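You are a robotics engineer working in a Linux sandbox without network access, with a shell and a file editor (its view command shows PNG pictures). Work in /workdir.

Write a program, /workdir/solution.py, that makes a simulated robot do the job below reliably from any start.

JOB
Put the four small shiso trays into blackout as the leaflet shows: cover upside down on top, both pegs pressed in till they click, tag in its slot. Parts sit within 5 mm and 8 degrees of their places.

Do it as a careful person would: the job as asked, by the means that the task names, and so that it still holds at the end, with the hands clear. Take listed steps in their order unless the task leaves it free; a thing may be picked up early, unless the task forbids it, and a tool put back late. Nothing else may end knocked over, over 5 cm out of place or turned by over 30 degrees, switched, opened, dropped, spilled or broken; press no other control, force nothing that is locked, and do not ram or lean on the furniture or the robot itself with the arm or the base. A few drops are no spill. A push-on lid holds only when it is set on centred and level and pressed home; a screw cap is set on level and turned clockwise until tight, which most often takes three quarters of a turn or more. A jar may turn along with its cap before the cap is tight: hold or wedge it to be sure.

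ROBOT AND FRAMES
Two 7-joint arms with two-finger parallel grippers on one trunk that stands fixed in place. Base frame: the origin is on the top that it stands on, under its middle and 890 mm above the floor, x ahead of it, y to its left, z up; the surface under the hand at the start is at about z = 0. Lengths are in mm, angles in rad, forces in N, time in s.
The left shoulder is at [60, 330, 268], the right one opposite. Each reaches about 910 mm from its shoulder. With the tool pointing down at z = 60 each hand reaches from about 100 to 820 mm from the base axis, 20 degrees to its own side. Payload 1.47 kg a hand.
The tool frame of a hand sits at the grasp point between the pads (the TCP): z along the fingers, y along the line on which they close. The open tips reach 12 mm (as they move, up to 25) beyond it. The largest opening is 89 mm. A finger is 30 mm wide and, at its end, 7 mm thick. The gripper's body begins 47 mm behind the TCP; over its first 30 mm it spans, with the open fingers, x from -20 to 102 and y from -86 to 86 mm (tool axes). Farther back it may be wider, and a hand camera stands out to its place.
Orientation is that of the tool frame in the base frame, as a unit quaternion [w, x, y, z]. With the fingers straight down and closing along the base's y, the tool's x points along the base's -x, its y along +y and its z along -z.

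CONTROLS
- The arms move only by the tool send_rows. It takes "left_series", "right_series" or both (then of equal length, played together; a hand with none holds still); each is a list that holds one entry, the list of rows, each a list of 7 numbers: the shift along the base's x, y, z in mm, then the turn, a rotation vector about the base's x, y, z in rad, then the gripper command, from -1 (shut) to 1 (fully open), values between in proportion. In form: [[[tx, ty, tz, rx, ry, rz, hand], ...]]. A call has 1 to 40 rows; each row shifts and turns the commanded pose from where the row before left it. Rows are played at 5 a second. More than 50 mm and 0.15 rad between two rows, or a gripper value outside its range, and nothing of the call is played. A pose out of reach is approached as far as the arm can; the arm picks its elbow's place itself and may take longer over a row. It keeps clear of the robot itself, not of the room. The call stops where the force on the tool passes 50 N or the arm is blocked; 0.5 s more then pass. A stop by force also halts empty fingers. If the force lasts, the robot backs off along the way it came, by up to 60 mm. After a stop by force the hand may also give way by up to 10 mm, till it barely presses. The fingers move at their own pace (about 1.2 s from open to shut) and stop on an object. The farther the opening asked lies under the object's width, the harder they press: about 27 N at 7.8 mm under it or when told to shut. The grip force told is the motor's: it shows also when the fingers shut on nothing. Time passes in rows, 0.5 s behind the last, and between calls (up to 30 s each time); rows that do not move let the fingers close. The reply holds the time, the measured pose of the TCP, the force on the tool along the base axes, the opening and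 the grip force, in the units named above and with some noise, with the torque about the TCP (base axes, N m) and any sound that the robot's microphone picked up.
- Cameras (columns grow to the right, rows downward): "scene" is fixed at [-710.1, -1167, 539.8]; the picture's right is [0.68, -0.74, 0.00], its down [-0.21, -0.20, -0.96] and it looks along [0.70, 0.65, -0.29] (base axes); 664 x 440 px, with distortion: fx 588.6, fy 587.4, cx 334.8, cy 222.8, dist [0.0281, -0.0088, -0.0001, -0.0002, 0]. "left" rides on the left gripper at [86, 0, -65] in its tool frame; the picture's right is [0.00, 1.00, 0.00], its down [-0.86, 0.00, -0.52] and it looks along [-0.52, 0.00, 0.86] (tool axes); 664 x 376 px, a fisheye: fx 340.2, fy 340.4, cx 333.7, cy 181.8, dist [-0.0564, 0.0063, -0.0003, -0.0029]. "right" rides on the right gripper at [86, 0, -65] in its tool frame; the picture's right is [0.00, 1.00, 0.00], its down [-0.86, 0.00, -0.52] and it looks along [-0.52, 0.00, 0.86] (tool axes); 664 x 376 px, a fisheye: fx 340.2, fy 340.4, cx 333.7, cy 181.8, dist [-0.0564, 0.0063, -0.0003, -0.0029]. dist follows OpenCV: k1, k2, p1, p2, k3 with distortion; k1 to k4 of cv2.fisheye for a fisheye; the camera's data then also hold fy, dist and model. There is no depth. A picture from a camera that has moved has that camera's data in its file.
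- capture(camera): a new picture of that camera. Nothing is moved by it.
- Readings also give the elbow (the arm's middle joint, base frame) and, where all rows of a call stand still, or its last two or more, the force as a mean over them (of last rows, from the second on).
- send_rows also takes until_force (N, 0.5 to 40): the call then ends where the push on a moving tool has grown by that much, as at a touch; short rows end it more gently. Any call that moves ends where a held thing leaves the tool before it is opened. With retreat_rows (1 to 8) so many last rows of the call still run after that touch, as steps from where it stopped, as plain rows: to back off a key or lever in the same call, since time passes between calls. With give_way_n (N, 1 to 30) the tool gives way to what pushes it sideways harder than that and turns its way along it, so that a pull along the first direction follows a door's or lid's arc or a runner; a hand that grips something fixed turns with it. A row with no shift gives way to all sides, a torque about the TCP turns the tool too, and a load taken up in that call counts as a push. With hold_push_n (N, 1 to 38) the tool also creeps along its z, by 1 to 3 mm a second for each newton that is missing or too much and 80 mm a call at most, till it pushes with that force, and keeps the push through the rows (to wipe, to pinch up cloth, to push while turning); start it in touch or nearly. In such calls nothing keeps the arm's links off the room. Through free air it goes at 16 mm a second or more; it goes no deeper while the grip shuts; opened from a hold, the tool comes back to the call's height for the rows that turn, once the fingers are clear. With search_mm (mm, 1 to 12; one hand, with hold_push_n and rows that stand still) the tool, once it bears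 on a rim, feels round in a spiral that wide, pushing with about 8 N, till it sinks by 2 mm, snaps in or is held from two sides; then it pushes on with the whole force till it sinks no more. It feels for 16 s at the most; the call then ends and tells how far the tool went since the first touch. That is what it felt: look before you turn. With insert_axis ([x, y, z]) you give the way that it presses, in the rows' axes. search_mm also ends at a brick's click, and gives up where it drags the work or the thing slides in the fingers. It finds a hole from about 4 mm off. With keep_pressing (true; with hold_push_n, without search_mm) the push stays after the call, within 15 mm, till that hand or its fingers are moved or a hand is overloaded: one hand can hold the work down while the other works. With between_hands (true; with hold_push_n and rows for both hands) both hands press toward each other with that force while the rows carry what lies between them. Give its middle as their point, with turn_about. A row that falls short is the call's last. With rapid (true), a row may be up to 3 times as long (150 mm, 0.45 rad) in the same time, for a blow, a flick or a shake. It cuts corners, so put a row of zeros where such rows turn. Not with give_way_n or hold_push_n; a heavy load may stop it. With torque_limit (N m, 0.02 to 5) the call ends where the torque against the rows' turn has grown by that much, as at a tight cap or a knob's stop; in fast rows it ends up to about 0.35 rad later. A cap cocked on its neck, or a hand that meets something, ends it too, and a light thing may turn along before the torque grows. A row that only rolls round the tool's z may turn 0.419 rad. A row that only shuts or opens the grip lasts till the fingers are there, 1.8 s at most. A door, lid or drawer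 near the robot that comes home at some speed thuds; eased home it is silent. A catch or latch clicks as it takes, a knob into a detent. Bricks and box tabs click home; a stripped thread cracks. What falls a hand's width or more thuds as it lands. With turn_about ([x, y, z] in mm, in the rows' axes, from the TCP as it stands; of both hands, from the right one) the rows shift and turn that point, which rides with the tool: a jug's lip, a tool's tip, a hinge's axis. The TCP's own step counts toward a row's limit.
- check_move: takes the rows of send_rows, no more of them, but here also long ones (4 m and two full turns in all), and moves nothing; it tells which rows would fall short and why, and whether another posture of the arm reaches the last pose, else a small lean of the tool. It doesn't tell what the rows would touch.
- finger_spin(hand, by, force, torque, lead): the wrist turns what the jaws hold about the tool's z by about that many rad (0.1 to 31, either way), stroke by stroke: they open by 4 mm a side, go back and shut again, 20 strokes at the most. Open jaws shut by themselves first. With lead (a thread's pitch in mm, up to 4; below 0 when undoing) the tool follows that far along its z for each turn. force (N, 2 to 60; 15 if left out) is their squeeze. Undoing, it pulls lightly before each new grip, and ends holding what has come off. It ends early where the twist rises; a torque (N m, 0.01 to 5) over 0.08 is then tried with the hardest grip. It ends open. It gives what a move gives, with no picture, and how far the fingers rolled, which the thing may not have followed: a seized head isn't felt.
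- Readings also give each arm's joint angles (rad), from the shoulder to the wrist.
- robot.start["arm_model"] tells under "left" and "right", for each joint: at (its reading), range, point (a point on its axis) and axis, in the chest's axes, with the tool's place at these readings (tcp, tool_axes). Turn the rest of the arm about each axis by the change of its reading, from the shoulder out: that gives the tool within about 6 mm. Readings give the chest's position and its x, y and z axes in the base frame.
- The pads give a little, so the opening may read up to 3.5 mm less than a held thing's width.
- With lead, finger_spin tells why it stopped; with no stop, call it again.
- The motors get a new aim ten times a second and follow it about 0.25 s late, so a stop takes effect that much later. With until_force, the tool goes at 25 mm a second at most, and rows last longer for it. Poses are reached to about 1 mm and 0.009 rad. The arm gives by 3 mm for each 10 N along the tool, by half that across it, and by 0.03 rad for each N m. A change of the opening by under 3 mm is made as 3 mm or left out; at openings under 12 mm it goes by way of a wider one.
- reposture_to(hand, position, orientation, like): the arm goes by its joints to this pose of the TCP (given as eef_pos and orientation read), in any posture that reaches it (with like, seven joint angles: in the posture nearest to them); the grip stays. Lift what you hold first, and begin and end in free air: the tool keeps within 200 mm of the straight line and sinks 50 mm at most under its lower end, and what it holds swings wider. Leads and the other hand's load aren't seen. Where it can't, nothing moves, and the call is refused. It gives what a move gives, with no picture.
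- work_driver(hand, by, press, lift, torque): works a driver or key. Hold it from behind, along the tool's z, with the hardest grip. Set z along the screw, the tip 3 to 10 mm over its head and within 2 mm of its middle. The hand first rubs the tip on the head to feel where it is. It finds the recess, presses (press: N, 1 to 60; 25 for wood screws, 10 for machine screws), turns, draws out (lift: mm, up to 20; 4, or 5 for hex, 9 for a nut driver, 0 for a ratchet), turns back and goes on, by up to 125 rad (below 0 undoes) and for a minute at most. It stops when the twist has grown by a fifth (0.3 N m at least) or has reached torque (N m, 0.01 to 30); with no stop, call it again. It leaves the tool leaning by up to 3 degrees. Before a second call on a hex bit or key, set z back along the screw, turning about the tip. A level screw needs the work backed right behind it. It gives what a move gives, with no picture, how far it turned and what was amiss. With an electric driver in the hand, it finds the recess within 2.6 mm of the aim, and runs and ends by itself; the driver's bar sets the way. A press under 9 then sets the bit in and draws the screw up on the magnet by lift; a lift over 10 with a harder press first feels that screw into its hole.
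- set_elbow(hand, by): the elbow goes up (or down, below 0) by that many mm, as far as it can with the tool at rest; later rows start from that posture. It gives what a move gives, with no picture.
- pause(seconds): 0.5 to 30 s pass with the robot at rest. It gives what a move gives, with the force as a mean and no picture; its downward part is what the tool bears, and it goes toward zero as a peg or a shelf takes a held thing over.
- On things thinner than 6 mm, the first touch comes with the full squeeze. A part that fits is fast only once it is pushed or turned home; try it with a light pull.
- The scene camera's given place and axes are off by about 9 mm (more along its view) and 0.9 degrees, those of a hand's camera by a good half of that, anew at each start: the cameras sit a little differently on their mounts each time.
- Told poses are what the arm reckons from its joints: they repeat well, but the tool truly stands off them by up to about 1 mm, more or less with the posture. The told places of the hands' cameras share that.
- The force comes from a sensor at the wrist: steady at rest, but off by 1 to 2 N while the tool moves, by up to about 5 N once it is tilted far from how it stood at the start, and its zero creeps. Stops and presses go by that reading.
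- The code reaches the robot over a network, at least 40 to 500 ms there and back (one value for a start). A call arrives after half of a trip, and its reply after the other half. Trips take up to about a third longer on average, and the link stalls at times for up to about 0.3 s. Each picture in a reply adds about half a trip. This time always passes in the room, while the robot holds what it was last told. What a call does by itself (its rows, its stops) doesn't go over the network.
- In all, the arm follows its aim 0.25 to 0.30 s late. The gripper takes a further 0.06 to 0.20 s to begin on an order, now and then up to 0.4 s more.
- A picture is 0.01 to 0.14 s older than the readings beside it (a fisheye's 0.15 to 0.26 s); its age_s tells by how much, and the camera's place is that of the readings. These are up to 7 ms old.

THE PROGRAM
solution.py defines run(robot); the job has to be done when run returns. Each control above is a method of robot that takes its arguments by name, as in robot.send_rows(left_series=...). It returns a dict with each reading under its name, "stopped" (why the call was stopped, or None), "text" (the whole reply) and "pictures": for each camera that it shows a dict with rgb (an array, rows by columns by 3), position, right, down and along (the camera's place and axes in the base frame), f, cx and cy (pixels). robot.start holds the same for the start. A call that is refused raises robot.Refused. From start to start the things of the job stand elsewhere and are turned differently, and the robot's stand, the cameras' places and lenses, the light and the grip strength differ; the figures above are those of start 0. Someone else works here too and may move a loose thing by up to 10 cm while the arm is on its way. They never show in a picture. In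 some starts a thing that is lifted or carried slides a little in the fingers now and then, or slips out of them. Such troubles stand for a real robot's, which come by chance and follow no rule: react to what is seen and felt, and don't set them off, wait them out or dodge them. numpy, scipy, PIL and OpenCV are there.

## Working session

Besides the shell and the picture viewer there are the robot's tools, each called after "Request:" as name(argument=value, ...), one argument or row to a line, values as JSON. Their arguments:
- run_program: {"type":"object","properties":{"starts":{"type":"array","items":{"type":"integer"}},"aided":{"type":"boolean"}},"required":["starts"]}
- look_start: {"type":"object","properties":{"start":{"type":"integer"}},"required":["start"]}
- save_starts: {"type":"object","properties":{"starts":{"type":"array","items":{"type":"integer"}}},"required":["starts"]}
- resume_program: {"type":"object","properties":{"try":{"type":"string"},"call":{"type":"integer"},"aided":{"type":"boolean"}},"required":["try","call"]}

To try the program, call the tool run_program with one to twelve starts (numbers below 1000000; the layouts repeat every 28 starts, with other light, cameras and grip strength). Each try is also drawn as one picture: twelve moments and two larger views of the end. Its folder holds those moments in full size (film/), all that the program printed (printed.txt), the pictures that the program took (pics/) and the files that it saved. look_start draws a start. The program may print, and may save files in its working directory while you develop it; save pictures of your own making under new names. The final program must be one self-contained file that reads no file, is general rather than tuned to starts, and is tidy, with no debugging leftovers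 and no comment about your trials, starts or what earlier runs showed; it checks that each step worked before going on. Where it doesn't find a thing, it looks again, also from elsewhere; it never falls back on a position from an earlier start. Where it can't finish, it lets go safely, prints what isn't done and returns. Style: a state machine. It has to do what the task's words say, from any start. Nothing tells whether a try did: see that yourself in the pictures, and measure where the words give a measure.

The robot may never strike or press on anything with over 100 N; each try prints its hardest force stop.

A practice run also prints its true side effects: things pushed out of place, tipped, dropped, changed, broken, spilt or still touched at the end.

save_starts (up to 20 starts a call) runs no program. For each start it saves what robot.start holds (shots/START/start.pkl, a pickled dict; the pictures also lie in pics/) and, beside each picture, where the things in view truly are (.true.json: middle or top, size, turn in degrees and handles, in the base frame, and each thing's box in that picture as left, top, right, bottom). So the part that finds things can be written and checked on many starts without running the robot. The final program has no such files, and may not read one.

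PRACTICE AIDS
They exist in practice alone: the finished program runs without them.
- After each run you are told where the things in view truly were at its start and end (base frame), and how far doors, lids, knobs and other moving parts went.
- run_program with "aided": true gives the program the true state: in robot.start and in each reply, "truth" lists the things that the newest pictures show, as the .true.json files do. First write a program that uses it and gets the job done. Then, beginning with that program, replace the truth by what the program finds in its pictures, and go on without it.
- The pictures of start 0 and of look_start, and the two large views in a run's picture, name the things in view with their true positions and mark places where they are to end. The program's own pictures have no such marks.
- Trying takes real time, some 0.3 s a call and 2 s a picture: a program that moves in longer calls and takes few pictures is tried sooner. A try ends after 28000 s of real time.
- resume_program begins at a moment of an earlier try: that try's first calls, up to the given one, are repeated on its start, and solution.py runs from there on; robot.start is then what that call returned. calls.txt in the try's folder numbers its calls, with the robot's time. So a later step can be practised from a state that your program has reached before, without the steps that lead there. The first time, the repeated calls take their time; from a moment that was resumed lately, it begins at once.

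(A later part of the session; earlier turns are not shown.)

```bash
cd /workdir && cat src/a_head.py src/c_parts.py
```

```text
"""Blackout set: four shiso trays into the watering tray, the cover upside down on top,
two pegs pressed home and the crop tag in its slot.

Lengths are in mm and angles in rad. A pose is a pair (position, rotation matrix) in the base frame.
"""
import collections
import functools
import itertools

import cv2
import numpy as np
from scipy.linalg import block_diag
from scipy.optimize import minimize
from scipy.spatial import ConvexHull
from scipy.spatial.transform import Rotation

DEG = np.pi / 180
X, Y, Z = np.eye(3)
DOWN = np.diag([-1.0, 1.0, -1.0])
SIDES = ("left", "right")


class Trouble(Exception):
    """A step did not work; the state machine decides how to go on."""


class Unreachable(Trouble):
    """No clear way was found for a move."""


class Slipped(Trouble):
    """A held thing left the fingers."""


class Moved(Trouble):
    """A thing is not where the plan expected it."""


# ---------------------------------------------------------------- geometry

def vec(*values):
    return np.array(values, float)


def unit(v):
    return v / np.linalg.norm(v, axis=-1, keepdims=True)


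def turn(rotvec):
    return Rotation.from_rotvec(rotvec).as_matrix()


def rotvec(matrix):
    return Rotation.from_matrix(matrix).as_rotvec()


def heading(angle):
    return vec(np.cos(angle), np.sin(angle), 0)


def bearing(v):
    return np.arctan2(v[1], v[0])


def wrap(angle, period=2 * np.pi):
    return (angle + period / 2) % period - period / 2


def tool_axes(along, closing):
    """Tool orientation whose fingers point `along` and close along `closing`."""
    z = unit(along)
    y = unit(closing - z * (closing @ z))
    return np.column_stack([np.cross(y, z), y, z])


def pointing_down(yaw):
    return turn(Z * yaw) @ DOWN


def compose(a, b):
    return a[0] + a[1] @ b[0], a[1] @ b[1]


def inverse(a):
    return -a[1].T @ a[0], a[1].T


def shifted(pose, offset):
    return pose[0] + offset, pose[1]


def backed(pose, distance):
    """A tool pose drawn back along the fingers."""
    return pose[0] - pose[1][:, 2] * distance, pose[1]


def at_height(pose, z):
    return vec(pose[0][0], pose[0][1], z), pose[1]


def level(position, yaw):
    return np.array(position, float), turn(Z * yaw)


def yaw_of(pose):
    return bearing(pose[1][:, 0])


def between(a, b, fraction):
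    return a[0] + (b[0] - a[0]) * fraction, turn(rotvec(b[1] @ a[1].T) * fraction) @ a[1]


def pieces(a, b, step, angle):
    """How many even steps lead from one pose to the other."""
    return int(np.ceil(max(1, np.linalg.norm(b[0] - a[0]) / step, np.linalg.norm(rotvec(b[1] @ a[1].T)) / angle)))


def apart(a, b):
    """How far two poses differ, with 0.01 rad counted as a millimetre."""
    return max(np.linalg.norm(a[0] - b[0]), 100 * np.linalg.norm(rotvec(a[1] @ b[1].T)))


class Box:
    """An obstacle: a box with rounded edges."""

    def __init__(self, centre, size, radius=0.0, axes=np.eye(3)):
        self.centre, self.size, self.radius, self.axes = vec(*centre), vec(*size), radius, axes
        self.half = np.maximum(self.size / 2 - radius, 0)

    def placed(self, pose):
        return Box(pose[0] + pose[1] @ self.centre, self.size, self.radius, pose[1] @ self.axes)

    def distance(self, points):
        d = np.abs((points - self.centre) @ self.axes) - self.half
        return np.linalg.norm(np.maximum(d, 0), axis=-1) + np.minimum(d.max(-1), 0) - self.radius


# ---------------------------------------------------------------- the parts
# Watering tray ("tray") and cover: origin in the middle of the rim plane, z out of the open side,
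# ears along y; the tray's slot lies toward +x. Small tray ("pot"): origin under its middle.
# Peg: origin under the head, z toward the head's top. Tag: origin at the stem's end, x across the plate.

BOARD_TOP = 8.0
TRAY_DEPTH, EAR_END, EAR_WIDTH, EAR_THICK, HOLE, SLOT = 40.0, 147.0, 25.5, 6.0, 134.0, 131.0
SEATS = {"orange": (1, -1), "blue": (1, 1), "purple": (-1, -1), "pink": (-1, 1)}
SEAT_OFFSET, SEAT_DEPTH = 54.8, 34.0
PEGS = ("peg 1", "peg 2")
PARTS = ("tray", *SEATS, "cover", *PEGS, "tag")
PIVOT, EAR_REACH = vec(0, HOLE, -EAR_THICK / 2), 8.0
KNOB_WIDTH, HEAD_WIDTH, HEAD_LENGTH, SHANK_LENGTH, PEG_PROUD = 18.0, 18.0, 18.0, 18.0, 8.0
TAG_WIDTH, TAG_THICK, STEM_WIDTH, STEM_LENGTH, PLATE_MIDDLE = 46.0, 3.0, 9.5, 22.5, vec(1.5, 0, 36)
TURNED_OVER, LYING = (np.zeros(3), np.diag([-1.0, 1.0, -1.0])), np.column_stack([Z, -Y, X])
ON_ITS_HEAD = Z * HEAD_LENGTH, np.diag([1.0, -1.0, -1.0])

COVER_SPHERES = np.array([(x, y, -20, 22) for x in np.linspace(-98, 98, 6) for y in np.linspace(-98, 98, 6)]
                         + [(0, HOLE, -3, 13), (0, -HOLE, -3, 13)])
POT_SPHERES = np.array([(x, y, 20, 20) for x in (-35, 0, 35) for y in (-35, 0, 35)], float)
PEG_SPHERES = np.array([(0, 0, -12, 6.0)])
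TAG_SPHERES = np.array([(0, 0, 5, 5), (0, -14, 36, 10), (0, 14, 36, 10)], float)


def placed(spheres, pose):
    return np.column_stack([spheres[:, :3] @ pose[1].T + pose[0], spheres[:, 3]])


def spun(pose, angle):
    """The pose turned about its own z."""
    return pose[0], pose[1] @ turn(Z * angle)


def fingers_at(tip, along, closing, width):
    """The tool pose that has the finger tips at a point when they are `width` apart."""
    return tip - along * tip_length(width), tool_axes(along, closing)


def ear_grasp(angle, sign, reach=EAR_REACH, offset=6.0):
    """Across the round ear at +y; set off the middle of the pads, it lets the cover turn from 35 to -90 degrees.

    At 0 the fingers point along the ear; at positive angles the wrist is on the open side."""
    along, across = -Y * np.cos(angle) - Z * np.sin(angle), Z * np.cos(angle) - Y * np.sin(angle)
    return fingers_at(PIVOT + along * reach + across * offset, along, X * sign, EAR_WIDTH)


def knob_grasp(tilt, sign):
    along = -Z * np.cos(tilt) - X * np.sin(tilt)
    return fingers_at(Z * 56 + along * (8 - 10 * np.sin(tilt)), along, Y * sign, KNOB_WIDTH)


def corner_grasp(corner, tilt, closing, width):
    """Fingers that lean by `tilt` toward +x, with the lower corner of their ends at a point."""
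    along, across = -Z * np.cos(tilt) - X * np.sin(tilt), X * np.cos(tilt) - Z * np.sin(tilt)
    return fingers_at(corner - across * 15, along, closing, width)


def standing_peg_grasp(tilt, sign):
    return corner_grasp(vec(np.interp(tilt / DEG, [0, 45], [15, 5]), 0, 2.5), tilt, Y * sign, HEAD_WIDTH)


def lying_peg_grasp(tilt, sign):
    """Across the head of a peg whose x points up, with the fingers clear of the top under it."""
    return corner_grasp(vec(30 * np.cos(tilt) - 7.2, 0, np.interp(tilt / DEG, [32, 45], [10.5, 13]) - 30 * np.sin(tilt)), tilt, Y * sign, HEAD_WIDTH)


def peg_outline(angle):
    """How far a lying peg reaches either way along a level line at `angle` to its cross direction."""
    reach = np.array([(y, z) for y in (-9, 9) for z in (0, HEAD_LENGTH)] + [(0, -SHANK_LENGTH)]) @ vec(np.cos(angle), np.sin(angle))
    return reach.min(), reach.max()


def peg_pinch(angle, offset, tilt, sign):
    """Fingers that close on a lying peg along such a line, set off sideways from the middle of its head."""
    closing, side = Y * np.cos(angle) + Z * np.sin(angle), Z * np.cos(angle) - Y * np.sin(angle)
    ground = closing * np.mean(peg_outline(angle)) + side * 9 * side[2] - X * 9, np.column_stack([-side, closing, X])
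    return compose(ground, corner_grasp(vec(15 - tilt / DEG / 3 + offset, 0, 2), tilt, Y * sign, HEAD_WIDTH))


def peg_press(tilt, sign):
    """Shut fingers on the head's top."""
    return corner_grasp(vec(0 if tilt else 15, 0, HEAD_LENGTH), tilt, Y * sign, 0)


def standing_tag_grasp(tilt, sign):
    """On the upper half of the plate, which stands clear of the cover's skirt."""
    corner = vec(np.interp(tilt / DEG, [0, 20, 62], [15, 10, -5]), 0, 37.5)
    return compose(level([0, 0, 0], 90 * DEG), corner_grasp(corner, tilt, Y * sign, 3))


def lying_tag_grasp(tilt, sign, height=37, width=TAG_WIDTH):
    """Across a tag whose x points up, with the fingers leaning toward its upper end, or away from that if `tilt` is negative."""
    ground = spun((vec(-TAG_THICK / 2, 0, height), LYING), np.pi * (tilt < 0))
    return compose(ground, corner_grasp(vec(0 if tilt else 15, 0, 0.2), abs(tilt), Y * sign, width))


def raised(pivot, facing, angle, roll=0.0):
    """The cover held at `pivot`, turned by `angle` from open side up; half way its open side looks toward `facing`."""
    ear = -facing * np.cos(angle) + Z * np.sin(angle)
    normal = facing * np.sin(angle) + Z * np.cos(angle)
    axes = np.column_stack([np.cross(ear, normal), ear, normal]) @ turn(Y * roll)
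    return pivot - axes @ PIVOT, axes


def stands(pose):
    return pose[1][2, 2] > 0.5


def leans(pose):
    return abs(pose[1][2, 2]) < np.cos(6 * DEG)


def lies(pose):
    """Whether a peg or the tag lies flat, which is with its x up."""
    return pose[1][2, 0] > 0.7


def plate(tag):
    return tag[0] + tag[1][:, 2] * PLATE_MIDDLE[2]


def tag_at(middle, axes):
    return middle - axes[:, 2] * PLATE_MIDDLE[2], axes


def kind(name):
    return "pot" if name in SEATS else name.split()[0]


LEAFLET_LEAN = turn(Y * 28.3 * DEG)
SHELL = [Box((0, 0, -6), (240, 240, 12), 3), Box((0, 0, -14), (215, 215, 28), 6), Box((0, 0, -20), (209, 209, 40), 6)]
EARS = Box((0, 0, -3), (25, 292, 6))
BOARD = Box((0, 0, -4), (320, 920, 8))
SHELVES = [Box((620, y, 500), (500, 700, 1400)) for y in (-900, 900)]
BULK = {"unseen": [Box((450, 0, 130), (600, 2200, 300)), *[box.placed(level([320, 0, 0], 0)) for box in SHELVES]],
        "board": [BOARD, Box((-138, 285, 10), (24, 100, 22)), Box((-138, 400, 13), (20, 32, 26)), *SHELVES],
        "leaflet": [Box(LEAFLET_LEAN @ vec(52, 0, 155), (120, 440, 320), 0, LEAFLET_LEAN)],
        "bottle": [Box((0, 0, 100), (104, 104, 280), 40)],
        "tray": SHELL, "cover": SHELL,
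        "pot": [Box((0, 0, 22), (107, 107, 44), 8), Box((0, 0, 50), (18, 18, 26), 4)],
        "peg": [Box((0, 0, 9), (18, 18, 18), 5), Box((0, 0, -9), (8, 8, 18), 3)],
        "tag": [Box((0, 0, 36), (4, 46, 28))]}

SMALL, FOOT = {"peg": HEAD_WIDTH, "tag": TAG_THICK}, {"tray": TRAY_DEPTH, "cover": TRAY_DEPTH, "board": BOARD_TOP}
# Tops that things lie on: whose it is, its middle, its half sides and the kinds that it bears.
TOPS = [("board", (0, 0, 0), (160, 460), ("tray", "cover", "pot", *SMALL)), ("board", (-138, 285, 20.5), (12, 50), SMALL),
        ("tray", (0, 0, -SEAT_DEPTH), (100, 100), ("pot",)), ("tray", (0, 0, 0), (100, 100), ("cover",)),
        ("cover", (0, 0, -TRAY_DEPTH), (103, 103), SMALL)]


class Scene(dict):
    """The pose of each thing as last seen, and where the parts belong."""

    def floor(self, name, point):
        """Height of the top on which a thing would lie at a point; parts count as lying on the board till that is found."""
        heights = [BOARD_TOP if "board" not in self and name in ("tray", "cover", *SEATS) else 0.0]
        for other, middle, half, bears in TOPS:
            if other in self and kind(name) in bears:
                top, axes = compose(self[other], level(middle, 0))
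                heights += [top[2]] * bool((np.abs((point - top) @ axes)[:2] < half).all())
        return max(heights)

    def resting(self, name, pose):
        """The nearest pose in which a thing lies flat on the top under it, or a small one stands in its hole."""
        (position, axes), small = pose, kind(name) in SMALL
        if small and abs(axes[2, 2]) < 0.7:
            along = unit(axes[:, 2] * [1, 1, 0])
            floor = self.floor(name, position + along * (33 if name == "tag" else 7))
            if name == "tag" and abs(axes[2, 1]) > 0.7:
                up = Z * np.sign(axes[2, 1])
                return at_height((position, np.column_stack([np.cross(up, along), up, along])), floor + TAG_WIDTH / 2)
            return at_height((position, np.column_stack([Z, np.cross(along, Z), along])), floor + SMALL[kind(name)] / 2)
        upright = level(position, yaw_of(pose))
        if name == "tag":
            return self.socket(pose) or at_height(upright, self.floor(name, position))
        if axes[2, 2] < 0:
            return at_height((position, upright[1] @ np.diag([1.0, -1.0, -1.0])), self.floor(name, position) + HEAD_LENGTH * small)
        if not small:
            return at_height(upright, self.floor(name, position) + FOOT.get(name, 0))
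        hole = min((place(end)[0] for place in (self.rack, self.hole) for end in (1, -1)), key=lambda hole: np.linalg.norm(hole - position))
        if hole[2] > 45:
            return level([*hole[:2], np.clip(position[2], hole[2], hole[2] + PEG_PROUD)], 0)
        return level([*position[:2], hole[2]], 0)

    def seat(self, colour):
        return compose(self["tray"], level([*vec(*SEATS[colour]) * SEAT_OFFSET, -SEAT_DEPTH], 0))

    def lid(self):
        return compose(self["tray"], TURNED_OVER)

    def hole(self, end):
        """The pose of a peg that is home; its x points away from the tray."""
        return compose(self["tray"], level([0, end * HOLE, EAR_THICK], end * 90 * DEG))

    def rack(self, end):
        """The pose of a peg in one of the two holes of the board's peg rack."""
        return compose(self["board"], level([-138, 285 + 30 * end, 21], 0))

    def holder(self):
        """The pose of the tag in the board's holder."""
        return compose(self["board"], level([-138.3, 400, 4], 0))

    def slot(self):
        return compose(self["tray"], level([SLOT, 0, -STEM_LENGTH], 0))

    def socket(self, tag):
        """The holder or the slot, if a tag with that pose stands in it."""
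        return next((place for place in (self.holder(), self.slot()) if stands(tag) and np.linalg.norm(place[0] - tag[0]) < 15), None)

    def offset(self, name, place):
        """Where a part is in the frame of a place, and by how much it is tilted and turned against it."""
        position, axes = compose(inverse(place), self[name])
        return position, np.arccos(np.clip(axes[2, 2], -1, 1)), bearing(axes[:, 0])

    def seated(self, colour):
        position, tilt, twist = self.offset(colour, self.seat(colour))
        return np.abs(position).max() < 3.5 and tilt < 4 * DEG and abs(wrap(twist, 90 * DEG)) < 5 * DEG

    def cover_hole(self, end):
        """The top of the hole in that ear of the laid cover which is nearer to the tray's."""
        holes = [self["cover"][0] + self["cover"][1] @ vec(0, y, -EAR_THICK) for y in (HOLE, -HOLE)]
        return min(holes, key=lambda hole: np.linalg.norm(hole - self.hole(end)[0]))

    def misfit(self, end):
        """How far that hole of the cover lies beside the tray's."""
        return np.linalg.norm((self.cover_hole(end) - self.hole(end)[0])[:2])

    def covered(self, slack):
        """Whether the cover lies upside down on the tray, with its holes on average within `slack` of the tray's."""
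        position, tilt, _ = self.offset("cover", self.lid())
        return tilt < 6 * DEG and abs(position[2]) < 9 and self.misfit(1) + self.misfit(-1) < 2 * slack

    def peg_in(self, place):
        """The peg that stands in a hole, if there is one."""
        for name in filter(self.get, PEGS):
            position, tilt, _ = self.offset(name, place)
            if np.linalg.norm(position[:2]) < 10 and position[2] < 24 and tilt < 25 * DEG:
                return name
        return None

    def tagged(self):
        position, tilt, twist = self.offset("tag", self.slot())
        return np.abs(position).max() < 4 and tilt < 8 * DEG and abs(wrap(twist, np.pi)) < 8 * DEG

    def obstacles(self, *without):
        """Boxes for all things but the named ones; "ears" names the ears of tray and cover."""
        ears = [] if "ears" in without else [EARS]
        return [box.placed(self[name]) for name in self if name not in without
                for box in BULK[kind(name)] + (ears if name in ("tray", "cover") else [])]
```

```bash
cd /workdir && cat src/g_job.py
```

```text
# ---------------------------------------------------------------- the job

MOST_TRIES, MOST_TROUBLES = 9, 30
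DRAG_REACH, DRAG_DEPTH, DRAGS = 60.0, 5.0, (-70, 70, 140)
ROUND_HOPS = [Z * 0] + [heading(angle * DEG) * r for r, step in ((2.3, 60), (1.2, 120), (4.4, 40), (3.2, 90)) for angle in range(0, 360, step)]
SLOT_HOPS = [vec(x, y, 0) for y in (0, 2, -2, 4, -4) for x in (0, 1.3, -1.3, 2.6, -2.6)]
ALL_ROUND, ASLANT = range(0, 360, 45), (50, 40, 25)
# Views of the left hand, mirrored for the right one: x, y, azimuth of the camera.
OVERVIEW = [(270, 700, 180), (330, 580, 180), (350, 420, 90), (330, 180, 180), (350, 0, -90)]


class Job:
    """The state machine: each state does one step, checks it and returns the next state."""

    def __init__(self, robot):
        self.link, self.scene = Link(robot), Scene(unseen=level([0, 0, 0], 0))
        self.planner, self.eyes = Planner(self.link, self.scene), Eyes(self.link, self.scene)
        self.tries, self.views = collections.Counter(), []
        self.done = set()   # the steps that were checked and found done
        self.lost = set()   # things that are not where the scene has them
        self.set_in = {}    # the pegs that wait to be pressed, with the end of the tray at which each stands
        self.part = None    # the part that is being worked on
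        self.plan = None    # the plan within whose path a hand is
        self.pairs = []     # the ways to take a small part and set it down
        self.shifts = []    # the ways to bring the cover to a place from which it can be laid on
        self.grasp = None   # the tool's pose in the frame of the held part
        self.trail = []     # poses and postures that lead back to where the held part was taken

    def run(self):
        state, troubles = self.raise_hands, 0
        while state:
            try:
                state = state()
            except Trouble as trouble:
                print(f"{state.__name__}: {trouble}")
                troubles += 1
                if isinstance(trouble, Slipped) and self.plan and len(self.plan.arm.load):
                    self.note_drop()
                if state == self.give_up:
                    return
                state = self.give_up if troubles > MOST_TROUBLES else self.choose if isinstance(trouble, Moved) else self.recover

    # ------------------------------------------------------------ states

    def raise_hands(self):
        for arm in self.planner.arms:
            arm.move(at_height(arm.pose, max(arm.pose[0][2], 360)))
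        return self.survey

    def survey(self):
        """Looks over the whole top with both hands, from other sides too if need be, and finds the large things."""
        for attempt in range(3):
            self.views += self.overview(attempt)
            missing = self.eyes.survey(self.views)
            if not missing:
                break
        if set(missing) & {"board", *PARTS}:
            print("Not found:", ", ".join(missing))
            return self.give_up
        del self.scene["unseen"]
        self.scene["tag"] = self.scene.holder()
        return self.calibrate

    def calibrate(self):
        """Each hand sees the same thing from near by and from several sides, which shows how its camera sits."""
        for arm in self.planner.arms:
            distances = {name: np.linalg.norm((self.scene[name][0] - arm.chain.base)[:2]) for name in ("tray", *SEATS, "cover")}
            name = min(distances, key=lambda name: abs(distances[name] - 350) - 150 * (name == "tray"))
            for azimuth in (0, 120, 240):
                self.views += self.shoot([arm], self.scene[name][0], 240, range(azimuth, azimuth + 80, 25), (12, 25, 0))
        self.eyes.calibrate(self.views)
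        self.lost |= set(self.eyes.discover(PEGS, self.views))
        self.done.add("survey")
        return self.choose

    def choose(self):
        """The first step of the leaflet that is not done; before that, what is missed has to be found."""
        steps = [("survey", self.calibrate if "tag" in self.scene else self.survey)] + [(colour, self.seat_pot) for colour in SEATS]
        steps += [("pots", self.check_pots), ("cover", self.lay_cover)]
        steps += [(name, self.press_peg) for name in self.set_in] + [(name, self.place_peg) for name in PEGS]
        steps += [("tag", self.place_tag), ("all", self.check_all)]
        steps = [(name, self.find_again) for name in PARTS if name in self.lost] + [step for step in steps if step[0] not in self.done]
        if not steps:
            return self.finish
        self.part, state = steps[0]
        self.tries[steps[0]] += 1
        return state if self.tries[steps[0]] <= MOST_TRIES else self.give_up

    def find_again(self):
        """Seeks a missed part from above its last place and from all round that, then all over the top."""
        name, eyes, views = self.part, self.eyes, []
        place, attempt = at_height(self.scene.get(name, self.scene.rack(1)), BOARD_TOP + 15)[0], self.tries[name, self.find_again]
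        sides = [([attempt * 25 + k * 144 + a for a in (0, 20, -20)], (45, 30, 15)) for k in range(5)]
        if name == "cover":
            self.scene["unseen"] = level([0, 0, 0], 0)
        for azimuths, slants in [(ALL_ROUND, (0, 13, 25)), *sides]:
            views += self.shoot(self.planner.arms, place, 500 if name == "cover" else 300, azimuths, slants)
            seen = eyes.search(name, views, place[:2], (260, 260))
            if merit(seen) > GOOD and (name != "cover" or len(views) > 2):
                break
        else:
            if merit(seen) < FAIR[kind(name)]:
                seen = eyes.search(name, views + self.overview(attempt))
        if eyes.accept(name, seen):
            self.lost.discard(name)
            self.scene.pop("unseen", None)
        return self.choose

    def seat_pot(self):
        colour = self.part
        if self.scene.seated(colour):
            return self.judge(True)
        plan = self.enter(self.planner.pot(colour))
        arm, path = plan.arm, self.take(plan)
        self.carry(path[2], step=25)
        self.carry(*path[3:5])
        target = self.aim(plan, 5, "tray")
        self.carry(shifted(target, Z * 13), step=20, within=0.5)
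        arm.feel(shifted(target, -Z * 3), 3, step=2)
        self.scene[colour] = compose(arm.pose, inverse(self.grasp))
        self.release()
        self.look(arm, "tray", colour)
        return self.judge(self.scene.seated(colour))

    def check_pots(self):
        self.examine("tray", *SEATS)
        self.done -= {colour for colour in SEATS if colour in self.lost or not self.scene.seated(colour)}
        return self.judge(self.done >= set(SEATS))

    def lay_cover(self):
        if self.scene.covered(DRAG_REACH):
            return self.judge(True)
        lay_downs = self.planner.lay_downs()
        plans = self.planner.cover(lay_downs)
        self.shifts = self.planner.cover_shift(lay_downs) if not plans and stands(self.scene["cover"]) else []
        if self.shifts:
            return self.shift_cover
        plan = self.enter(plans or self.planner.cover(lay_downs, DRAGS))
        arm, path, (flip,) = plan.arm, self.take(plan), plan.choice.arguments
        self.carry(*path[2:RAISED + 1], step=20, angle=0.08)
        self.carry(*path[RAISED + 1:TRIPPED], step=25, angle=0.1)
        lift = Z * self.gauge_hang(arm, path[TRIPPED])
        self.carry(shifted(path[TRIPPED], lift))
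        self.trail = []
        arm.move(*(shifted(pose, lift) for pose in path[TRIPPED + 1:-2]), between(path[-3], path[-2], 0.75), step=15, angle=0.06)
        arm.feel(shifted(path[-2], -Z * 3), 4, step=2)
        self.scene["cover"] = compose(arm.pose, inverse(ear_grasp(flip.last_tilt - 90 * DEG, flip.sign, flip.reach)))
        self.release()
        self.examine("cover")
        self.examine("cover", "tray", slants=ASLANT)
        self.examine("cover", "tray")
        return self.judge(self.scene.covered(DRAG_REACH))

    def shift_cover(self):
        plan = self.enter(self.shifts)
        arm, path = plan.arm, self.take(plan)
        self.carry(*path[2:5], step=20, angle=0.08)
        self.carry(shifted(path[5], Z * 15), step=15)
        arm.feel(shifted(path[5], -Z * 3), 4, step=2)
        self.scene["cover"] = compose(path[5], inverse(self.grasp))
        self.release()
        self.examine("cover")
        return self.choose

    def place_peg(self):
        scene, loose = self.scene, [name for name in PEGS if name not in self.done]
        holes, racks = ([(name, functools.partial(place, end)) for name in loose for end in (1, -1) if scene.peg_in(place(end)) in (None, name)]
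                        for place in (scene.hole, scene.rack))
        return self.stand_up(holes, self.peg_to_tray, racks, self.peg_to_rack)

    def place_tag(self):
        if self.scene.tagged():
            return self.judge(True)
        return self.stand_up([("tag", self.scene.slot)], self.insert_tag, [("tag", self.scene.holder)], self.insert_tag)

    def stand_up(self, goals, to_goal, rests, to_rest):
        """Chooses how a small part gets to its goal: straight, or by way of another spot on the board or of the place in which it is kept.

        Goals and rests are pairs (part, function that gives the pose); of standing parts, the one that is harder to place goes first."""
        scene, planner = self.scene, self.planner
        direct = [(name, pairs) for name, goal in goals if (pairs := planner.upright(name, goal))]
        direct.sort(key=lambda way: -cost_of(way[1][0]) if stands(scene[way[0]]) else cost_of(way[1][0]))
        if not direct or not stands(scene[direct[0][0]]) and cost_of(direct[0][1][0]) > EASY:
            for places, ways, state in ((goals, planner.shift, self.shift_part), (rests, planner.upright, to_rest), (rests, planner.shift, self.shift_part)):
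                for self.part, place in places:
                    self.pairs = [] if self.part in PEGS and stands(scene[self.part]) else ways(self.part, place)
                    if self.pairs:
                        return state
        if not direct:
            raise Unreachable(f"no way to take {self.part}")
        self.part, self.pairs = direct[0]
        return to_goal

    def shift_part(self):
        place = self.fetch()
        self.carry(shifted(place.path[1], Z * 12), step=20)
        place.arm.feel(shifted(place.path[1], -Z * 4), 3, step=2)
        self.scene[self.part] = compose(place.path[1], inverse(self.grasp))
        self.release()
        self.look(place.arm, self.part)
        return self.choose

    def peg_to_rack(self):
        place = self.fetch()
        self.seek(shifted(self.aim(place, 1, "board"), Z * (SHANK_LENGTH - PEG_PROUD)), SHANK_LENGTH - 2, ROUND_HOPS)
        self.release()
        self.look(place.arm, self.part)
        return self.choose

    def peg_to_tray(self):
        """Puts the peg's point into the cover's hole, draws that over the tray's hole and lets the peg in."""
        name, place = self.part, self.fetch()
        end = min((1, -1), key=lambda end: np.linalg.norm(self.scene.hole(end)[0] - place.path[1][0]))
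        rim = shifted(self.aim(place, 1, "cover", "tray"), Z * (SHANK_LENGTH - EAR_THICK - PEG_PROUD))
        if not self.scene.covered(DRAG_REACH):
            self.done -= set() if self.done & set(PEGS) else {"cover"}
            raise Trouble("the cover is out of place")
        offset = self.scene.cover_hole(end) - self.scene.hole(end)[0]
        hop = self.seek(shifted(rim, offset + Z * EAR_THICK), DRAG_DEPTH + np.clip(offset[2], 0, 4), ROUND_HOPS)
        rim, bulge = shifted(rim, hop / 2), self.scene.hole(end)[1][:, 0] * (offset @ offset) / (16 * HOLE)
        drawn = at_height(rim, max(rim[0][2] + 1.5, place.arm.pose[0][2]))
        place.arm.move(shifted(between(place.arm.pose, drawn, 0.5), bulge), drawn, step=5)
        self.seek(rim, 7.5, ROUND_HOPS)
        self.set_in[name] = end
        self.release()
        self.look(place.arm, "cover", "tray", name)
        return self.choose

    def press_peg(self):
        name, end = self.part, self.set_in.pop(self.part)
        if self.scene.peg_in(self.scene.hole(end)) != name or self.scene.misfit(end) > 7:
            return self.choose
        plan = self.enter(self.planner.press(name, end))
        arm, home = plan.arm, plan.path[1]
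        arm.move(shifted(home, Z * 18), step=20, within=0.5)
        touched = arm.feel(shifted(home, -Z * 3), 3, step=1.5)
        proud = arm.pose[0][2] - home[0][2]
        if touched and (proud < 2.5 or proud < 11 and arm.press(24)):
            self.done.add(name)
            self.scene[name] = self.scene.hole(end)
        self.release()
        self.look(arm, "cover", "tray", name)
        return self.choose

    def insert_tag(self):
        """Lets the tag into the tray's slot, or into its holder on the way there."""
        place = self.fetch()
        arm, home = place.arm, self.aim(place, 1, "tray", "board")
        self.seek(shifted(home, Z * STEM_LENGTH), STEM_LENGTH + 1, [self.scene["tag"][1] @ hop for hop in SLOT_HOPS])
        if arm.pose[0][2] > home[0][2] + 2:
            arm.feel(at_height(arm.pose, home[0][2] - 1), 8, step=1.5)
        self.scene["tag"] = self.scene.resting("tag", self.scene["tag"])
        self.release()
        self.look(arm, "tray", "tag")
        return self.judge(self.scene.tagged())

    def check_all(self):
        scene = self.scene
        self.examine("cover", "tray", *PEGS, slants=ASLANT)
        in_place = {scene.peg_in(scene.hole(1)), scene.peg_in(scene.hole(-1)), scene.tagged() and "tag"} - self.lost
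        self.done -= {*PEGS, "tag"} - in_place
        return self.judge(scene.covered(5) and self.done >= {"tag", *PEGS})

    def recover(self):
        """Puts back what is held, draws the hand away and looks for the part again."""
        self.let_go()
        if "survey" in self.done and self.part not in self.lost:
            self.examine(self.part if self.part in self.scene else "tray")
        return self.choose

    def finish(self):
        for arm in self.planner.arms:
            self.park(arm)
        print("The blackout set is complete.")

    def give_up(self):
        print("Not done:", ", ".join(name for name in (*SEATS, "cover", *PEGS, "tag") if name not in self.done) or "the last check")
        self.let_go()

    # ------------------------------------------------------------ moves that the states share

    def judge(self, worked):
        if worked and self.part not in self.lost:
            self.done.add(self.part)
        return self.choose

    def note_drop(self):
        """The part that left the fingers is to be sought under the hand."""
        pose = compose(self.plan.arm.pose, inverse(self.grasp))
        self.scene[self.part] = pose if kind(self.part) in SMALL else self.scene.resting(self.part, pose)
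        self.lost.add(self.part)
        self.trail = []

    def park(self, arm):
        arm.reposture(PARKED, self.scene.obstacles())

    def enter(self, plans):
        """Parks the other arm and brings a hand to the beginning of the first plan that it can get to."""
        for plan in plans[:5]:
            arm = plan.arm
            try:
                if not self.trail:
                    self.plan = None
                    self.park(arm.other)
                    if abs(arm.asked - plan.opening) > 3:
                        arm.grip(plan.opening)
                arm.reposture(plan.entry, self.scene.obstacles(*([self.part] if self.trail else [])))
                arm.move(plan.path[0])
            except Unreachable as reason:
                print(reason)
                continue
            self.plan = plan
            return plan
        raise Unreachable(f"no clear way for {self.part}")

    def shoot(self, arms, target, distance, azimuths, slants):
        """A list with a view of a point, or an empty one if no hand gets there."""
        plans = self.planner.view(arms, target, distance, azimuths, slants)
        return [self.eyes.picture(self.enter(plans).arm)] if plans else []

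    def overview(self, attempt):
        """Views that cover the top, from other sides at each attempt."""
        return [view for arm, side in zip(self.planner.arms, (1, -1)) for x, y, azimuth in OVERVIEW
                for view in self.shoot([arm], vec(x, y * side, 0), 470, [azimuth * side + attempt * 70 + a for a in (0, 20, -20)], (0, 10))]

    def look(self, arm, *names):
        """Brings the scene up to date from where a hand is; tells whether all in view is about where it was."""
        before = dict(self.scene)
        missed = self.eyes.review(arm, names, self.part if self.trail else None)
        self.lost |= (missed & set(PARTS)) - ({"tray", *SEATS} if self.scene.covered(DRAG_REACH) else set())
        self.scene.update({colour: self.scene.seat(colour) for colour in SEATS if colour in self.done and colour not in names})
        return not self.lost & set(names) and all(np.linalg.norm(self.scene[name][0] - before[name][0]) < 20 for name in before)

    def examine(self, *names, slants=(0, 13, 25)):
        """Looks at things from above the first of them."""
        self.look(self.enter(self.planner.view(self.planner.arms, self.scene[names[0]][0], 330, ALL_ROUND, slants)).arm, *names)

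    def take(self, plan):
        """Looks at the part once more and grips it; returns the path as it then is."""
        arm = plan.arm
        if not self.look(arm, *["board"] * (self.part == "tag"), self.part):
            raise Moved("something is not where it was")
        path = plan.renewed()
        arm.move(path[0], shifted(path[1], Z * 25), within=0.5)
        width = plan.opening - PLAY[kind(self.part)]
        blocked = arm.feel(path[1], 5, step=5) and arm.miss(path[1]) > 3
        if blocked or not max(1.2, (HEAD_WIDTH if self.part in PEGS else width) - 3.5) < arm.grip(0) < width + 3.5:
            self.lost.add(self.part)
            raise Trouble(f"the fingers {'met something above' if blocked else 'missed'} {self.part}, {arm.opening:.0f} mm apart")
        self.grasp = compose(inverse(self.scene[self.part]), path[1])
        arm.load = placed(LOADS[kind(self.part)], inverse(self.grasp))
        self.trail = [path[1]]
        return path

    def carry(self, *poses, **pace):
        self.plan.arm.move(*poses, **pace)
        self.trail += poses

    def fetch(self):
        """Takes a small part and brings it over its goal; returns the plan for setting it down."""
        pick = self.enter(list(dict.fromkeys(pick for pick, _ in self.pairs)))
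        self.carry(self.take(pick)[2], step=15)
        self.trail.append(pick.arm.posture)
        place = self.enter([place for first, place in self.pairs if first is pick])
        self.trail.append(place.path[0])
        return place

    def watch(self, arm, *names):
        """Looks at how the held part lies in the hand, and at the named things."""
        self.scene[self.part] = compose(arm.pose, inverse(self.grasp))
        self.look(arm, *names)
        self.grasp = compose(inverse(self.scene[self.part]), arm.pose)

    def aim(self, plan, index, *names):
        """Looks at the held part and its goal; returns the pose of that index, corrected for how the part lies in the hand."""
        planned = self.grasp
        self.watch(plan.arm, *names)
        target = compose(compose(plan.choice()[index], inverse(planned)), self.grasp)
        if apart(target, plan.path[index]) > 30 or self.lost & set(names):
            raise Trouble(f"{self.part} or its goal has moved")
        return target

    def seek(self, rim, depth, hops):
        """Lets the held part into a hole, `depth` below the pose in which its end is level with the rim.

        Where it bears on the rim it tries beside that; returns the hop that let it in."""
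        arm = self.plan.arm
        if arm.pose[0][2] > rim[0][2] + 20:
            self.carry(shifted(rim, Z * 12), step=20)
            if arm.feel(shifted(rim, Z * 2), 3, step=3):
                rim = at_height(rim, arm.pose[0][2])
        for hop in hops:
            arm.move(shifted(rim, hop + Z * 1.5), within=0.6)
            arm.feel(shifted(rim, hop - Z * depth), 5, step=1.5)
            if arm.pose[0][2] < rim[0][2] - min(depth / 2, 4):
                self.scene[self.part] = compose(arm.pose, inverse(self.grasp))
                return hop
            arm.move(shifted(rim, hop + Z * 1.5))
        raise Trouble(f"{self.part} does not find its hole")

    def gauge_hang(self, arm, trip):
        """Touches the top with the hanging cover's lower ear; tells by how much the hand has to stay above its plan."""
        if not arm.feel(shifted(trip, -Z * 52), 3, step=5):
            raise Trouble("the cover does not reach the top")
        gaps = arm.pose[0][2] - trip[0][2] + (self.scene["tray"][0][2] - TRIP_OVERLAP - vec(BOARD_TOP, 0)) - 1.2
        return float(np.clip(min(gaps, key=abs), -4, 4))

    def release(self):
        arm, self.trail = self.plan.arm, []
        arm.load = NO_LOAD
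        arm.grip(self.plan.opening)
        arm.move(shifted(arm.pose, Z * READY), step=25)

    def let_go(self):
        """Takes a held part back the way it came, then opens the hand and lifts it."""
        if not self.plan:
            return
        arm = self.plan.arm
        while self.trail:
            station = self.trail.pop()
            if not self.trail:
                arm.feel(station, 4, step=5)
                self.scene[self.part] = compose(arm.pose, inverse(self.grasp))
            elif isinstance(station, np.ndarray):
                arm.reposture(station, self.scene.obstacles(self.part))
            else:
                arm.move(station, step=25, angle=0.1)
        self.release()
        self.plan = None


def run(robot):
    Job(robot).run()
```

```bash
cd /workdir && cat src/b_arm.py
```

```text
# ---------------------------------------------------------------- the robot

FULL_OPENING = 89.0
PARKED = vec(0.6, -0.75, -1.3, 1.7, -0.7, 1.6, -1.2)
STRIDES = vec(0.45, 0.45, 0.45, 0.45, 0.6, 0.6, 1.2)
SIDE_GIVE = 0.12
CAMERA_PLACE, CAMERA_SLANT = vec(86, 0, -65), 25 * DEG
CAMERA_AIM = vec(-np.sin(CAMERA_SLANT), 0, np.cos(CAMERA_SLANT))
NO_LOAD = np.zeros((0, 4))
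ROBOT_STAND = [Box((0, 0, 40), (130, 130, 140), 30), Box((-45, 0, 70), (190, 80, 50)),
               Box((-100, 0, 440), (50, 50, 800), 25, turn(Y * -14 * DEG))]


def tip_length(opening):
    """How far the finger tips stand beyond the TCP."""
    return float(np.interp(opening, [0, 16, 30, 50, 70, 89], [24.6, 25.2, 25, 23, 19, 12.5]))


def hand_spheres(opening):
    """The gripper as rows of (x, y, z, radius) in the tool frame."""
    tip, gap = tip_length(opening), opening / 2
    knuckle = np.interp(opening, [0, 40, 89], [47, 62, 77]), np.interp(opening, [0, 40, 89], [-46, -50, -68])
    rows = []
    for s in (-1, 1):
        rows += [(x, s * (gap + 3.5), tip - z, 3.5) for x in np.linspace(-12, 12, 5) for z in (3.5, 9)]
        rows += [(x, s * (gap + 6.5), tip - z, 6.5) for x in (-9, 0, 9) for z in (17, 27, 37)]
        rows += [(x, s * (gap + 12), tip - 48, 10) for x in (-7, 7)]
        rows += [(0, s * knuckle[0], knuckle[1], 11), (0, s * (knuckle[0] + gap + 14) / 2, (knuckle[1] + tip - 48) / 2, 10)]
        rows += [(0, s * 33, -68, 26), (0, s * 24, -100, 33), (0, s * 14, -130, 38)]
    rows += [(0, 0, -68, 26), (0, 0, -170, 42), (0, 42, -165, 15), (-42, 0, -92, 21), (-42, 0, -112, 21),
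             (90, 0, -79, 23), (60, 0, -103, 13)]
    return np.array(rows, float)


HAND_COUNT = len(hand_spheres(0))


class Chain:
    """Kinematics of one arm; postures come as arrays of shape (n, 7)."""

    def __init__(self, start, side):
        model = start["arm_model"][side]
        chest = np.array(start["chest position"], float)
        self.at = np.array(model["at"])
        self.low, self.high = np.array(model["range"]).T
        self.points = np.array(model["point"]) + chest
        self.axes = unit(np.array(model["axis"]))
        self.tcp = np.array(model["tcp"]) + chest
        self.tool = Rotation.from_matrix(np.array(model["tool_axes"]).T).as_matrix()
        self.skew = np.array([np.cross(np.eye(3), a) for a in self.axes])
        self.skew2 = self.skew @ self.skew
        self.base = self.points[0]

    def forward(self, q):
        """TCP, tool axes, joint axes and joint points."""
        n = len(q)
        rot, shift = np.tile(np.eye(3), (n, 1, 1)), np.zeros((n, 3))
        axes, points = np.empty((n, 7, 3)), np.empty((n, 7, 3))
        sin, ver = np.sin(q - self.at), 1 - np.cos(q - self.at)
        for i in range(7):
            axes[:, i], points[:, i] = rot @ self.axes[i], rot @ self.points[i] + shift
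            rot = rot @ (np.eye(3) + sin[:, i, None, None] * self.skew[i] + ver[:, i, None, None] * self.skew2[i])
            shift = points[:, i] - rot @ self.points[i]
        return rot @ self.tcp + shift, rot @ self.tool, axes, points

    def pose(self, q):
        tcp, tool, _, _ = self.forward(q[None])
        return tcp[0], tool[0]

    def step(self, q, position, rotation, damping):
        """The smallest joint step toward a pose, and the error left before it."""
        tcp, tool, axes, points = self.forward(q)
        spin = Rotation.from_matrix(rotation @ tool.transpose(0, 2, 1)).as_rotvec()
        error = np.hstack([(position - tcp) / 300, spin])
        jt = np.concatenate([np.cross(axes, tcp[:, None] - points) / 300, axes], 2)
        dq = (jt @ np.linalg.solve(jt.transpose(0, 2, 1) @ jt + damping * np.eye(6), error[..., None]))[..., 0]
        return dq / np.maximum(1, np.abs(dq).max(1) / 0.5)[:, None], np.linalg.norm(error, axis=1)

    def agility(self, q):
        """How far postures are from a singular one."""
        tcp, _, axes, points = self.forward(q)
        return np.linalg.svd(np.concatenate([np.cross(axes, tcp[:, None] - points) / 300, axes], 2), compute_uv=False)[:, -1]

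    def solve(self, position, rotation, rng):
        """Postures for n poses, each from a random guess, and which of them reach their pose."""
        q = rng.uniform(self.low * 0.85, self.high * 0.85, (len(position), 7))
        q[:, 1] *= 0.6
        q[:, 2] *= 0.5
        q[:, 3] = rng.uniform(1.0, 2.8, len(q))
        for _ in range(36):
            dq, error = self.step(q, position, rotation, 1e-3)
            q = np.clip(q + dq, self.low + 0.14, self.high - 0.12)
        return q, error < 2e-3

    def track(self, q, positions, rotations):
        """Follows paths of shape (steps, n, ...) as the controller does; gives the postures and which paths hold."""
        trace, good = [q], np.ones(len(q), bool)
        for position, rotation in zip(positions, rotations):
            for _ in range(3):
                dq, error = self.step(q, position, rotation, 1e-5)
                q = q + dq
            good &= (error < 6e-3) & (np.abs(q - trace[-1]).max(1) < 0.6)
            trace.append(q)
        return np.array(trace), good

    def slack(self, q):
        return np.minimum(q - self.low, self.high - q).min(-1)

    def spheres(self, q, in_hand):
        """Centres (n, m, 3) and radii of the arm: 4 for the column, 4 upper arm, 5 forearm, 2 wrist, then `in_hand`."""
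        tcp, tool, axes, p = self.forward(q)
        fore = unit(p[:, 4] - p[:, 3] - axes[:, 4] * ((p[:, 4] - p[:, 3]) * axes[:, 4]).sum(1, keepdims=True))
        crook = p[:, 3] + 60 * fore
        parts = [p[:, 0] - Z * h for h in (220, 150, 80, 0)]
        parts += [p[:, 1] + (p[:, 2] - p[:, 1]) * f for f in (0.25, 0.5, 0.75)] + [p[:, 3]]
        parts += [crook + (p[:, 4] - crook) * f for f in (0.2, 0.4, 0.6, 0.8, 1.0)]
        parts += [p[:, 6] - tool[:, :, 2] * h for h in (55, 100)]
        radii = [56, 52, 56, 72, 72, 62, 56, 72, 60, 48, 46, 54, 58, 48, 48]
        hand = tcp[:, None] + in_hand[:, :3] @ tool.transpose(0, 2, 1)
        return np.concatenate([np.stack(parts, 1), hand], 1), np.r_[radii, in_hand[:, 3]]


def sphere_gap(a, radii_a, b, radii_b):
    """Least gap between two sets of spheres, for each posture."""
    square = (a * a).sum(-1)[..., :, None] + (b * b).sum(-1)[..., None, :] - 2 * a @ b.swapaxes(-1, -2)
    return (np.sqrt(np.maximum(square, 0)) - radii_a[:, None] - radii_b).min((-1, -2))


class Link:
    """The connection to the robot, with its newest readings."""

    def __init__(self, robot):
        self.robot, self.readings, self.sounds = robot, robot.start, []
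        self.rng = np.random.default_rng(0)
        self.arms = {side: Arm(self, side) for side in SIDES}

    def call(self, name, **arguments):
        try:
            self.readings = getattr(self.robot, name)(**arguments)
        except self.robot.Refused as refusal:
            raise Unreachable(str(refusal)) from None
        self.sounds += [line for line in self.readings["text"].splitlines() if line.startswith("heard")]
        stopped = self.readings["stopped"]
        if stopped and "left the tool" in stopped:
            raise Slipped(stopped)
        return stopped

    def heard(self, *words):
        return any(word in sound for word in words for sound in self.sounds)

    def rest(self, seconds=0.5):
        self.call("pause", seconds=seconds)


class Plan:
    """One way for an arm to follow a path: its postures on the way, and what that costs."""

    def __init__(self, arm, choice, path, opening, obstacles, postures, marks, cost):
        self.arm, self.choice, self.path, self.opening, self.obstacles = arm, choice, path, opening, obstacles
        self.postures, self.marks, self.cost = postures, marks, cost
        self.entry, self.exit = postures[0], postures[-1]

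    def carries(self, load, first, last, obstacles):
        """Whether a load (spheres in the tool frame) stays clear between two poses of the path."""
        postures = self.postures[self.marks[first]:self.marks[last] + 1]
        return self.arm.clearance(postures, obstacles, np.vstack([hand_spheres(20), load]), self.arm.other.parked()).min() > 0

    def renewed(self):
        """The path for the things as they were last seen, if the arm can follow it from where it stands."""
        path = self.choice()
        change = max(apart(a, b) for a, b in zip(path, self.path))
        if change > 25 or change > 3 and not self.arm.plans([(None, path, 0)], self.obstacles, self.opening, start=self.arm.posture):
            raise Moved("the way has to be planned anew")
        return path


class Arm:
    """One arm: readings, collision-checked planning and moves."""

    def __init__(self, link, side):
        self.link, self.side = link, side
        self.chain = Chain(link.robot.start, side)
        self.asked = FULL_OPENING
        self.load = NO_LOAD

    def read(self, name):
        return np.array(self.link.readings[f"{self.side}_{name}"], float)

    @property
    def pose(self):
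        return self.read("eef_pos"), Rotation.from_quat(np.roll(self.read("orientation"), -1)).as_matrix()

    @property
    def posture(self):
        return self.read("joint angles")

    @property
    def opening(self):
        return float(self.read("gripper_width"))

    @property
    def force(self):
        return self.read("wrist_force")

    @property
    def other(self):
        return self.link.arms[SIDES[1 - SIDES.index(self.side)]]

    def shape(self):
        return np.vstack([hand_spheres(self.opening), self.load])

    def body(self, posture=None, shape=None):
        """The larger spheres of the arm, as it stands or in another posture, with the housings of its shoulder."""
        posture, shape = self.posture if posture is None else posture, self.shape() if shape is None else shape
        (centres,), radii = self.chain.spheres(posture[None], shape[shape[:, 3] > 9])
        across = self.chain.forward(posture[None])[2][0, 1]
        housings = [centres[k] + across * offset for k, offset in ((3, 68), (3, -68), (4, 58), (4, -58))]
        return np.vstack([centres, housings]), np.r_[radii[:3] + 10, radii[3:], [56] * 4]

    def parked(self):
        return self.body(PARKED, hand_spheres(FULL_OPENING))

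    def clearance(self, q, obstacles, shape, beside):
        """Room to spare for each posture, with the other arm's spheres `beside`; links are asked more room than fingers."""
        centres, radii = self.chain.spheres(q, shape)
        moving, padded = centres[:, 4:], radii[4:] + np.clip(radii[4:] - 10, 0, 30) * 0.4
        room = (moving[..., 2] - padded).min(1) + 1.0
        for box in obstacles + ROBOT_STAND:
            room = np.minimum(room, (box.distance(moving) - padded).min(1))
        coarse = np.flatnonzero(radii > 9)
        ends = coarse[coarse >= 13]
        room = np.minimum(room, sphere_gap(centres[:, ends], radii[ends], centres[:, :8], radii[:8]) + 4)
        room = np.minimum(room, sphere_gap(centres[:, 10:13], radii[10:13], centres[:, :4], radii[:4]) + 10)
        margins = np.where(np.arange(len(shape)) < HAND_COUNT, 32, 10)
        room = np.minimum(room, sphere_gap(centres[:, 15:], radii[15:] + margins, centres[:, :3], radii[:3]))
        hand = coarse[coarse >= 15]
        room = np.minimum(room, sphere_gap(centres[:, hand], radii[hand], centres[:, 8:12], radii[8:12]) + 4)
        return np.minimum(room, sphere_gap(centres[:, coarse], radii[coarse], *beside) - 15)

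    def plans(self, options, obstacles, opening, beside=None, guesses=12, start=None):
        """Ways to follow one of the options (choice, poses, penalty), cheapest first.

        All options have as many poses. With `start`, they begin in that posture."""
        if not options:
            return []
        beside = self.other.parked() if beside is None else beside
        ways = [[np.array([o[1][k][j] for o in options]) for j in (0, 1)] for k in range(len(options[0][1]))]
        positions, rotations, marks = [ways[0][0]], [ways[0][1]], [0]
        for (p0, r0), (p1, r1) in zip(ways, ways[1:]):
            spin = rotvec(r1 @ r0.transpose(0, 2, 1))
            count = int(np.ceil(max(np.linalg.norm(p1 - p0, axis=1).max() / 45, np.linalg.norm(spin, axis=1).max() / 0.2, 1)))
            for f in np.arange(1, count + 1) / count:
                positions.append(p0 + (p1 - p0) * f)
                rotations.append(turn(spin * f) @ r0)
            marks.append(marks[-1] + count)
        positions, rotations = np.array(positions), np.array(rotations)
        reach = np.linalg.norm(positions - 247 * rotations[..., 2] - self.chain.base, axis=-1)
        index = np.flatnonzero((reach.max(0) < 730) & (reach.min(0) > 170))
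        if not len(index):
            return []
        if start is None:
            index = np.repeat(index, guesses)
            q, solved = self.chain.solve(positions[0, index], rotations[0, index], self.link.rng)
            index, q = index[solved], q[solved]
        else:
            q = np.tile(start, (len(index), 1))
        if not len(index):
            return []
        trace, good = self.chain.track(q, positions[1:, index], rotations[1:, index])
        ahead = trace if start is None else trace[1:]
        slack = self.chain.slack(ahead).min(0)
        good &= (slack > (0.07 if start is None else 0.02)) & (trace[..., 3].min(0) > 0.4)
        elbow = np.min([self.chain.forward(q)[3][:, 3, 2] for q in trace[::3]], 0)
        cost = (np.array([options[i][2] for i in index]) + 4 * np.maximum(0, 0.35 - slack) + np.maximum(0, 520 - elbow) / 150
                + 0.12 * np.linalg.norm(trace[0] - self.posture, axis=1) + 0.15 * np.abs(trace[..., 4]).max(0)
                + 0.15 * np.abs(trace[..., 2]).max(0) + 2 * np.maximum(0, 0.9 - trace[..., 3].min(0))
                + 0.3 * np.abs(np.diff(trace, axis=0)).max((0, 2), initial=0))
        keep, room, shape = np.flatnonzero(good), np.full(len(index), np.inf), hand_spheres(opening)
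        for k in sorted(range(len(ahead)), key=lambda k: positions[k - len(ahead), :, 2].mean()):
            if len(keep):
                room[keep] = np.minimum(room[keep], self.clearance(ahead[k, keep], obstacles, shape, beside))
                keep = keep[room[keep] > 0]
        cost += np.maximum(0, 6 - room) / 6
        if len(keep):
            cost[keep] += 25 * np.maximum(0, 0.14 - np.min([self.chain.agility(q[keep]) for q in trace[::2]], 0))
        return [Plan(self, *options[index[k]][:2], opening, obstacles, trace[:, k], marks, cost[k]) for k in keep[np.argsort(cost[keep])]]

    def route(self, here, goal, obstacles, shape, beside):
        """Postures that lead by straight joint moves to the goal, clear of the obstacles, or None."""
        least = min(12.0, *(self.clearance(np.array([here, goal]), obstacles, shape, beside) - 3))

        def free(a, b):
            steps = np.linspace(a, b, 3 + int(np.abs(b - a).max() / 0.05))[1:-1]
            return self.clearance(steps, obstacles, shape, beside).min() > least

        if free(here, goal):
            return [goal]
        rng = self.link.rng
        for spread in (0.3, 0.6, 1.0):
            vias = here + (goal - here) * rng.uniform(0.1, 0.9, (80, 1)) + rng.normal(0, spread, (80, 7))
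            vias = np.clip(vias, self.chain.low + 0.15, self.chain.high - 0.15)
            vias = vias[(self.clearance(vias, obstacles, shape, beside) > 25) & (self.chain.forward(vias)[0][:, 2] < 700)]
            length = np.linalg.norm(vias - here, axis=1) + np.linalg.norm(vias - goal, axis=1)
            for via in vias[np.argsort(length)[:25]]:
                if free(here, via) and free(via, goal):
                    return [via, goal]
        return None

    def reposture(self, goal, obstacles):
        """Goes to a posture by the joints, in pieces short enough to keep to the checked route."""
        if np.abs(goal - self.posture).max() < 0.02:
            return
        stations = self.route(self.posture, goal, obstacles, self.shape(), self.other.body())
        if stations is None:
            raise Unreachable(f"no free route for the {self.side} arm")
        for station in stations:
            here = self.posture
            postures = np.linspace(here, station, 2 + int((np.abs(station - here) / STRIDES).max()))
            for a, b in zip(postures, postures[1:]):
                self.glide(a, b)

    def glide(self, a, b):
        """One move by the joints, or two shorter ones where the robot refuses it."""
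        position, rotation = self.chain.pose(b)
        orientation = np.roll(Rotation.from_matrix(rotation).as_quat(), 1)
        try:
            stopped = self.link.call("reposture_to", hand=self.side, position=position.tolist(),
                                     orientation=orientation.tolist(), like=b.tolist())
        except Unreachable:
            if np.abs(b - a).max() < 0.12:
                raise
            self.glide(a, (a + b) / 2)
            self.glide((a + b) / 2, b)
        else:
            if stopped:
                raise Trouble(stopped)

    def row(self, a, b, count=1):
        """The row that, played `count` times, leads from one pose to the other."""
        return [*((b[0] - a[0]) / count).tolist(), *(rotvec(b[1] @ a[1].T) / count).tolist(), self.asked / FULL_OPENING * 2 - 1]

    def rows(self, poses, step, angle):
        rows = []
        for a, b in zip([self.pose, *poses], poses):
            count = pieces(a, b, step, angle)
            rows += [self.row(a, b, count)] * count
        return rows

    def still(self, count):
        return [[0.0] * 6 + [self.asked / FULL_OPENING * 2 - 1]] * count

    def miss(self, pose):
        return apart(self.pose, pose)

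    def send(self, rows, **settings):
        """Plays rows; tells whether they ended early, which only a call with settings may."""
        for first in range(0, len(rows), 40):
            stopped = self.link.call("send_rows", **{f"{self.side}_series": [rows[first:first + 40]]}, **settings)
            if stopped and not settings:
                raise Trouble(stopped)
            if stopped:
                return True
        return False

    def move(self, *poses, step=40.0, angle=0.14, within=4.0):
        """Follows the poses in straight lines, corrects the end once if need be, and checks that the tool arrived."""
        if len(poses) > 1 or self.miss(poses[0]) > 0.5:
            self.send(self.rows(poses, step, angle) + self.still(2))
        if within < self.miss(poses[-1]) < 25:
            self.send(self.rows(poses[-1:], step, angle) + self.still(2))
        if self.miss(poses[-1]) > 7:
            raise Unreachable(f"the {self.side} hand fell short of its aim")

    def feel(self, target, force, step=3.0):
        """Moves toward a pose till the push has grown by `force`; tells whether it touched."""
        return self.send(self.rows([target], step, 0.05) + self.still(1), until_force=force)

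    def press(self, most):
        """Presses down step by step till a snap is heard or the force is reached, and eases off; tells whether it snapped.

        Each step takes back the sideways give of the loaded arm."""
        (start, _), zero, steps = self.pose, self.force, []
        self.link.sounds.clear()
        while len(steps) < 12 and (self.force - zero)[2] < most and not self.link.heard("snap", "click"):
            aside = np.clip(start - self.pose[0] + (self.force - zero) * SIDE_GIVE, -2.5, 2.5)
            steps.append(vec(*aside[:2], -1.8))
            self.send([self.row((start, DOWN), (start + steps[-1], DOWN))] + self.still(2))
        self.send([self.row((start + sum(steps), DOWN), (start, DOWN), 2)] * 2 + self.still(2))
        return self.link.heard("snap", "click")

    def grip(self, opening):
        self.asked = float(np.clip(opening, 0, FULL_OPENING))
        self.send(self.still(3))
        return self.opening
```

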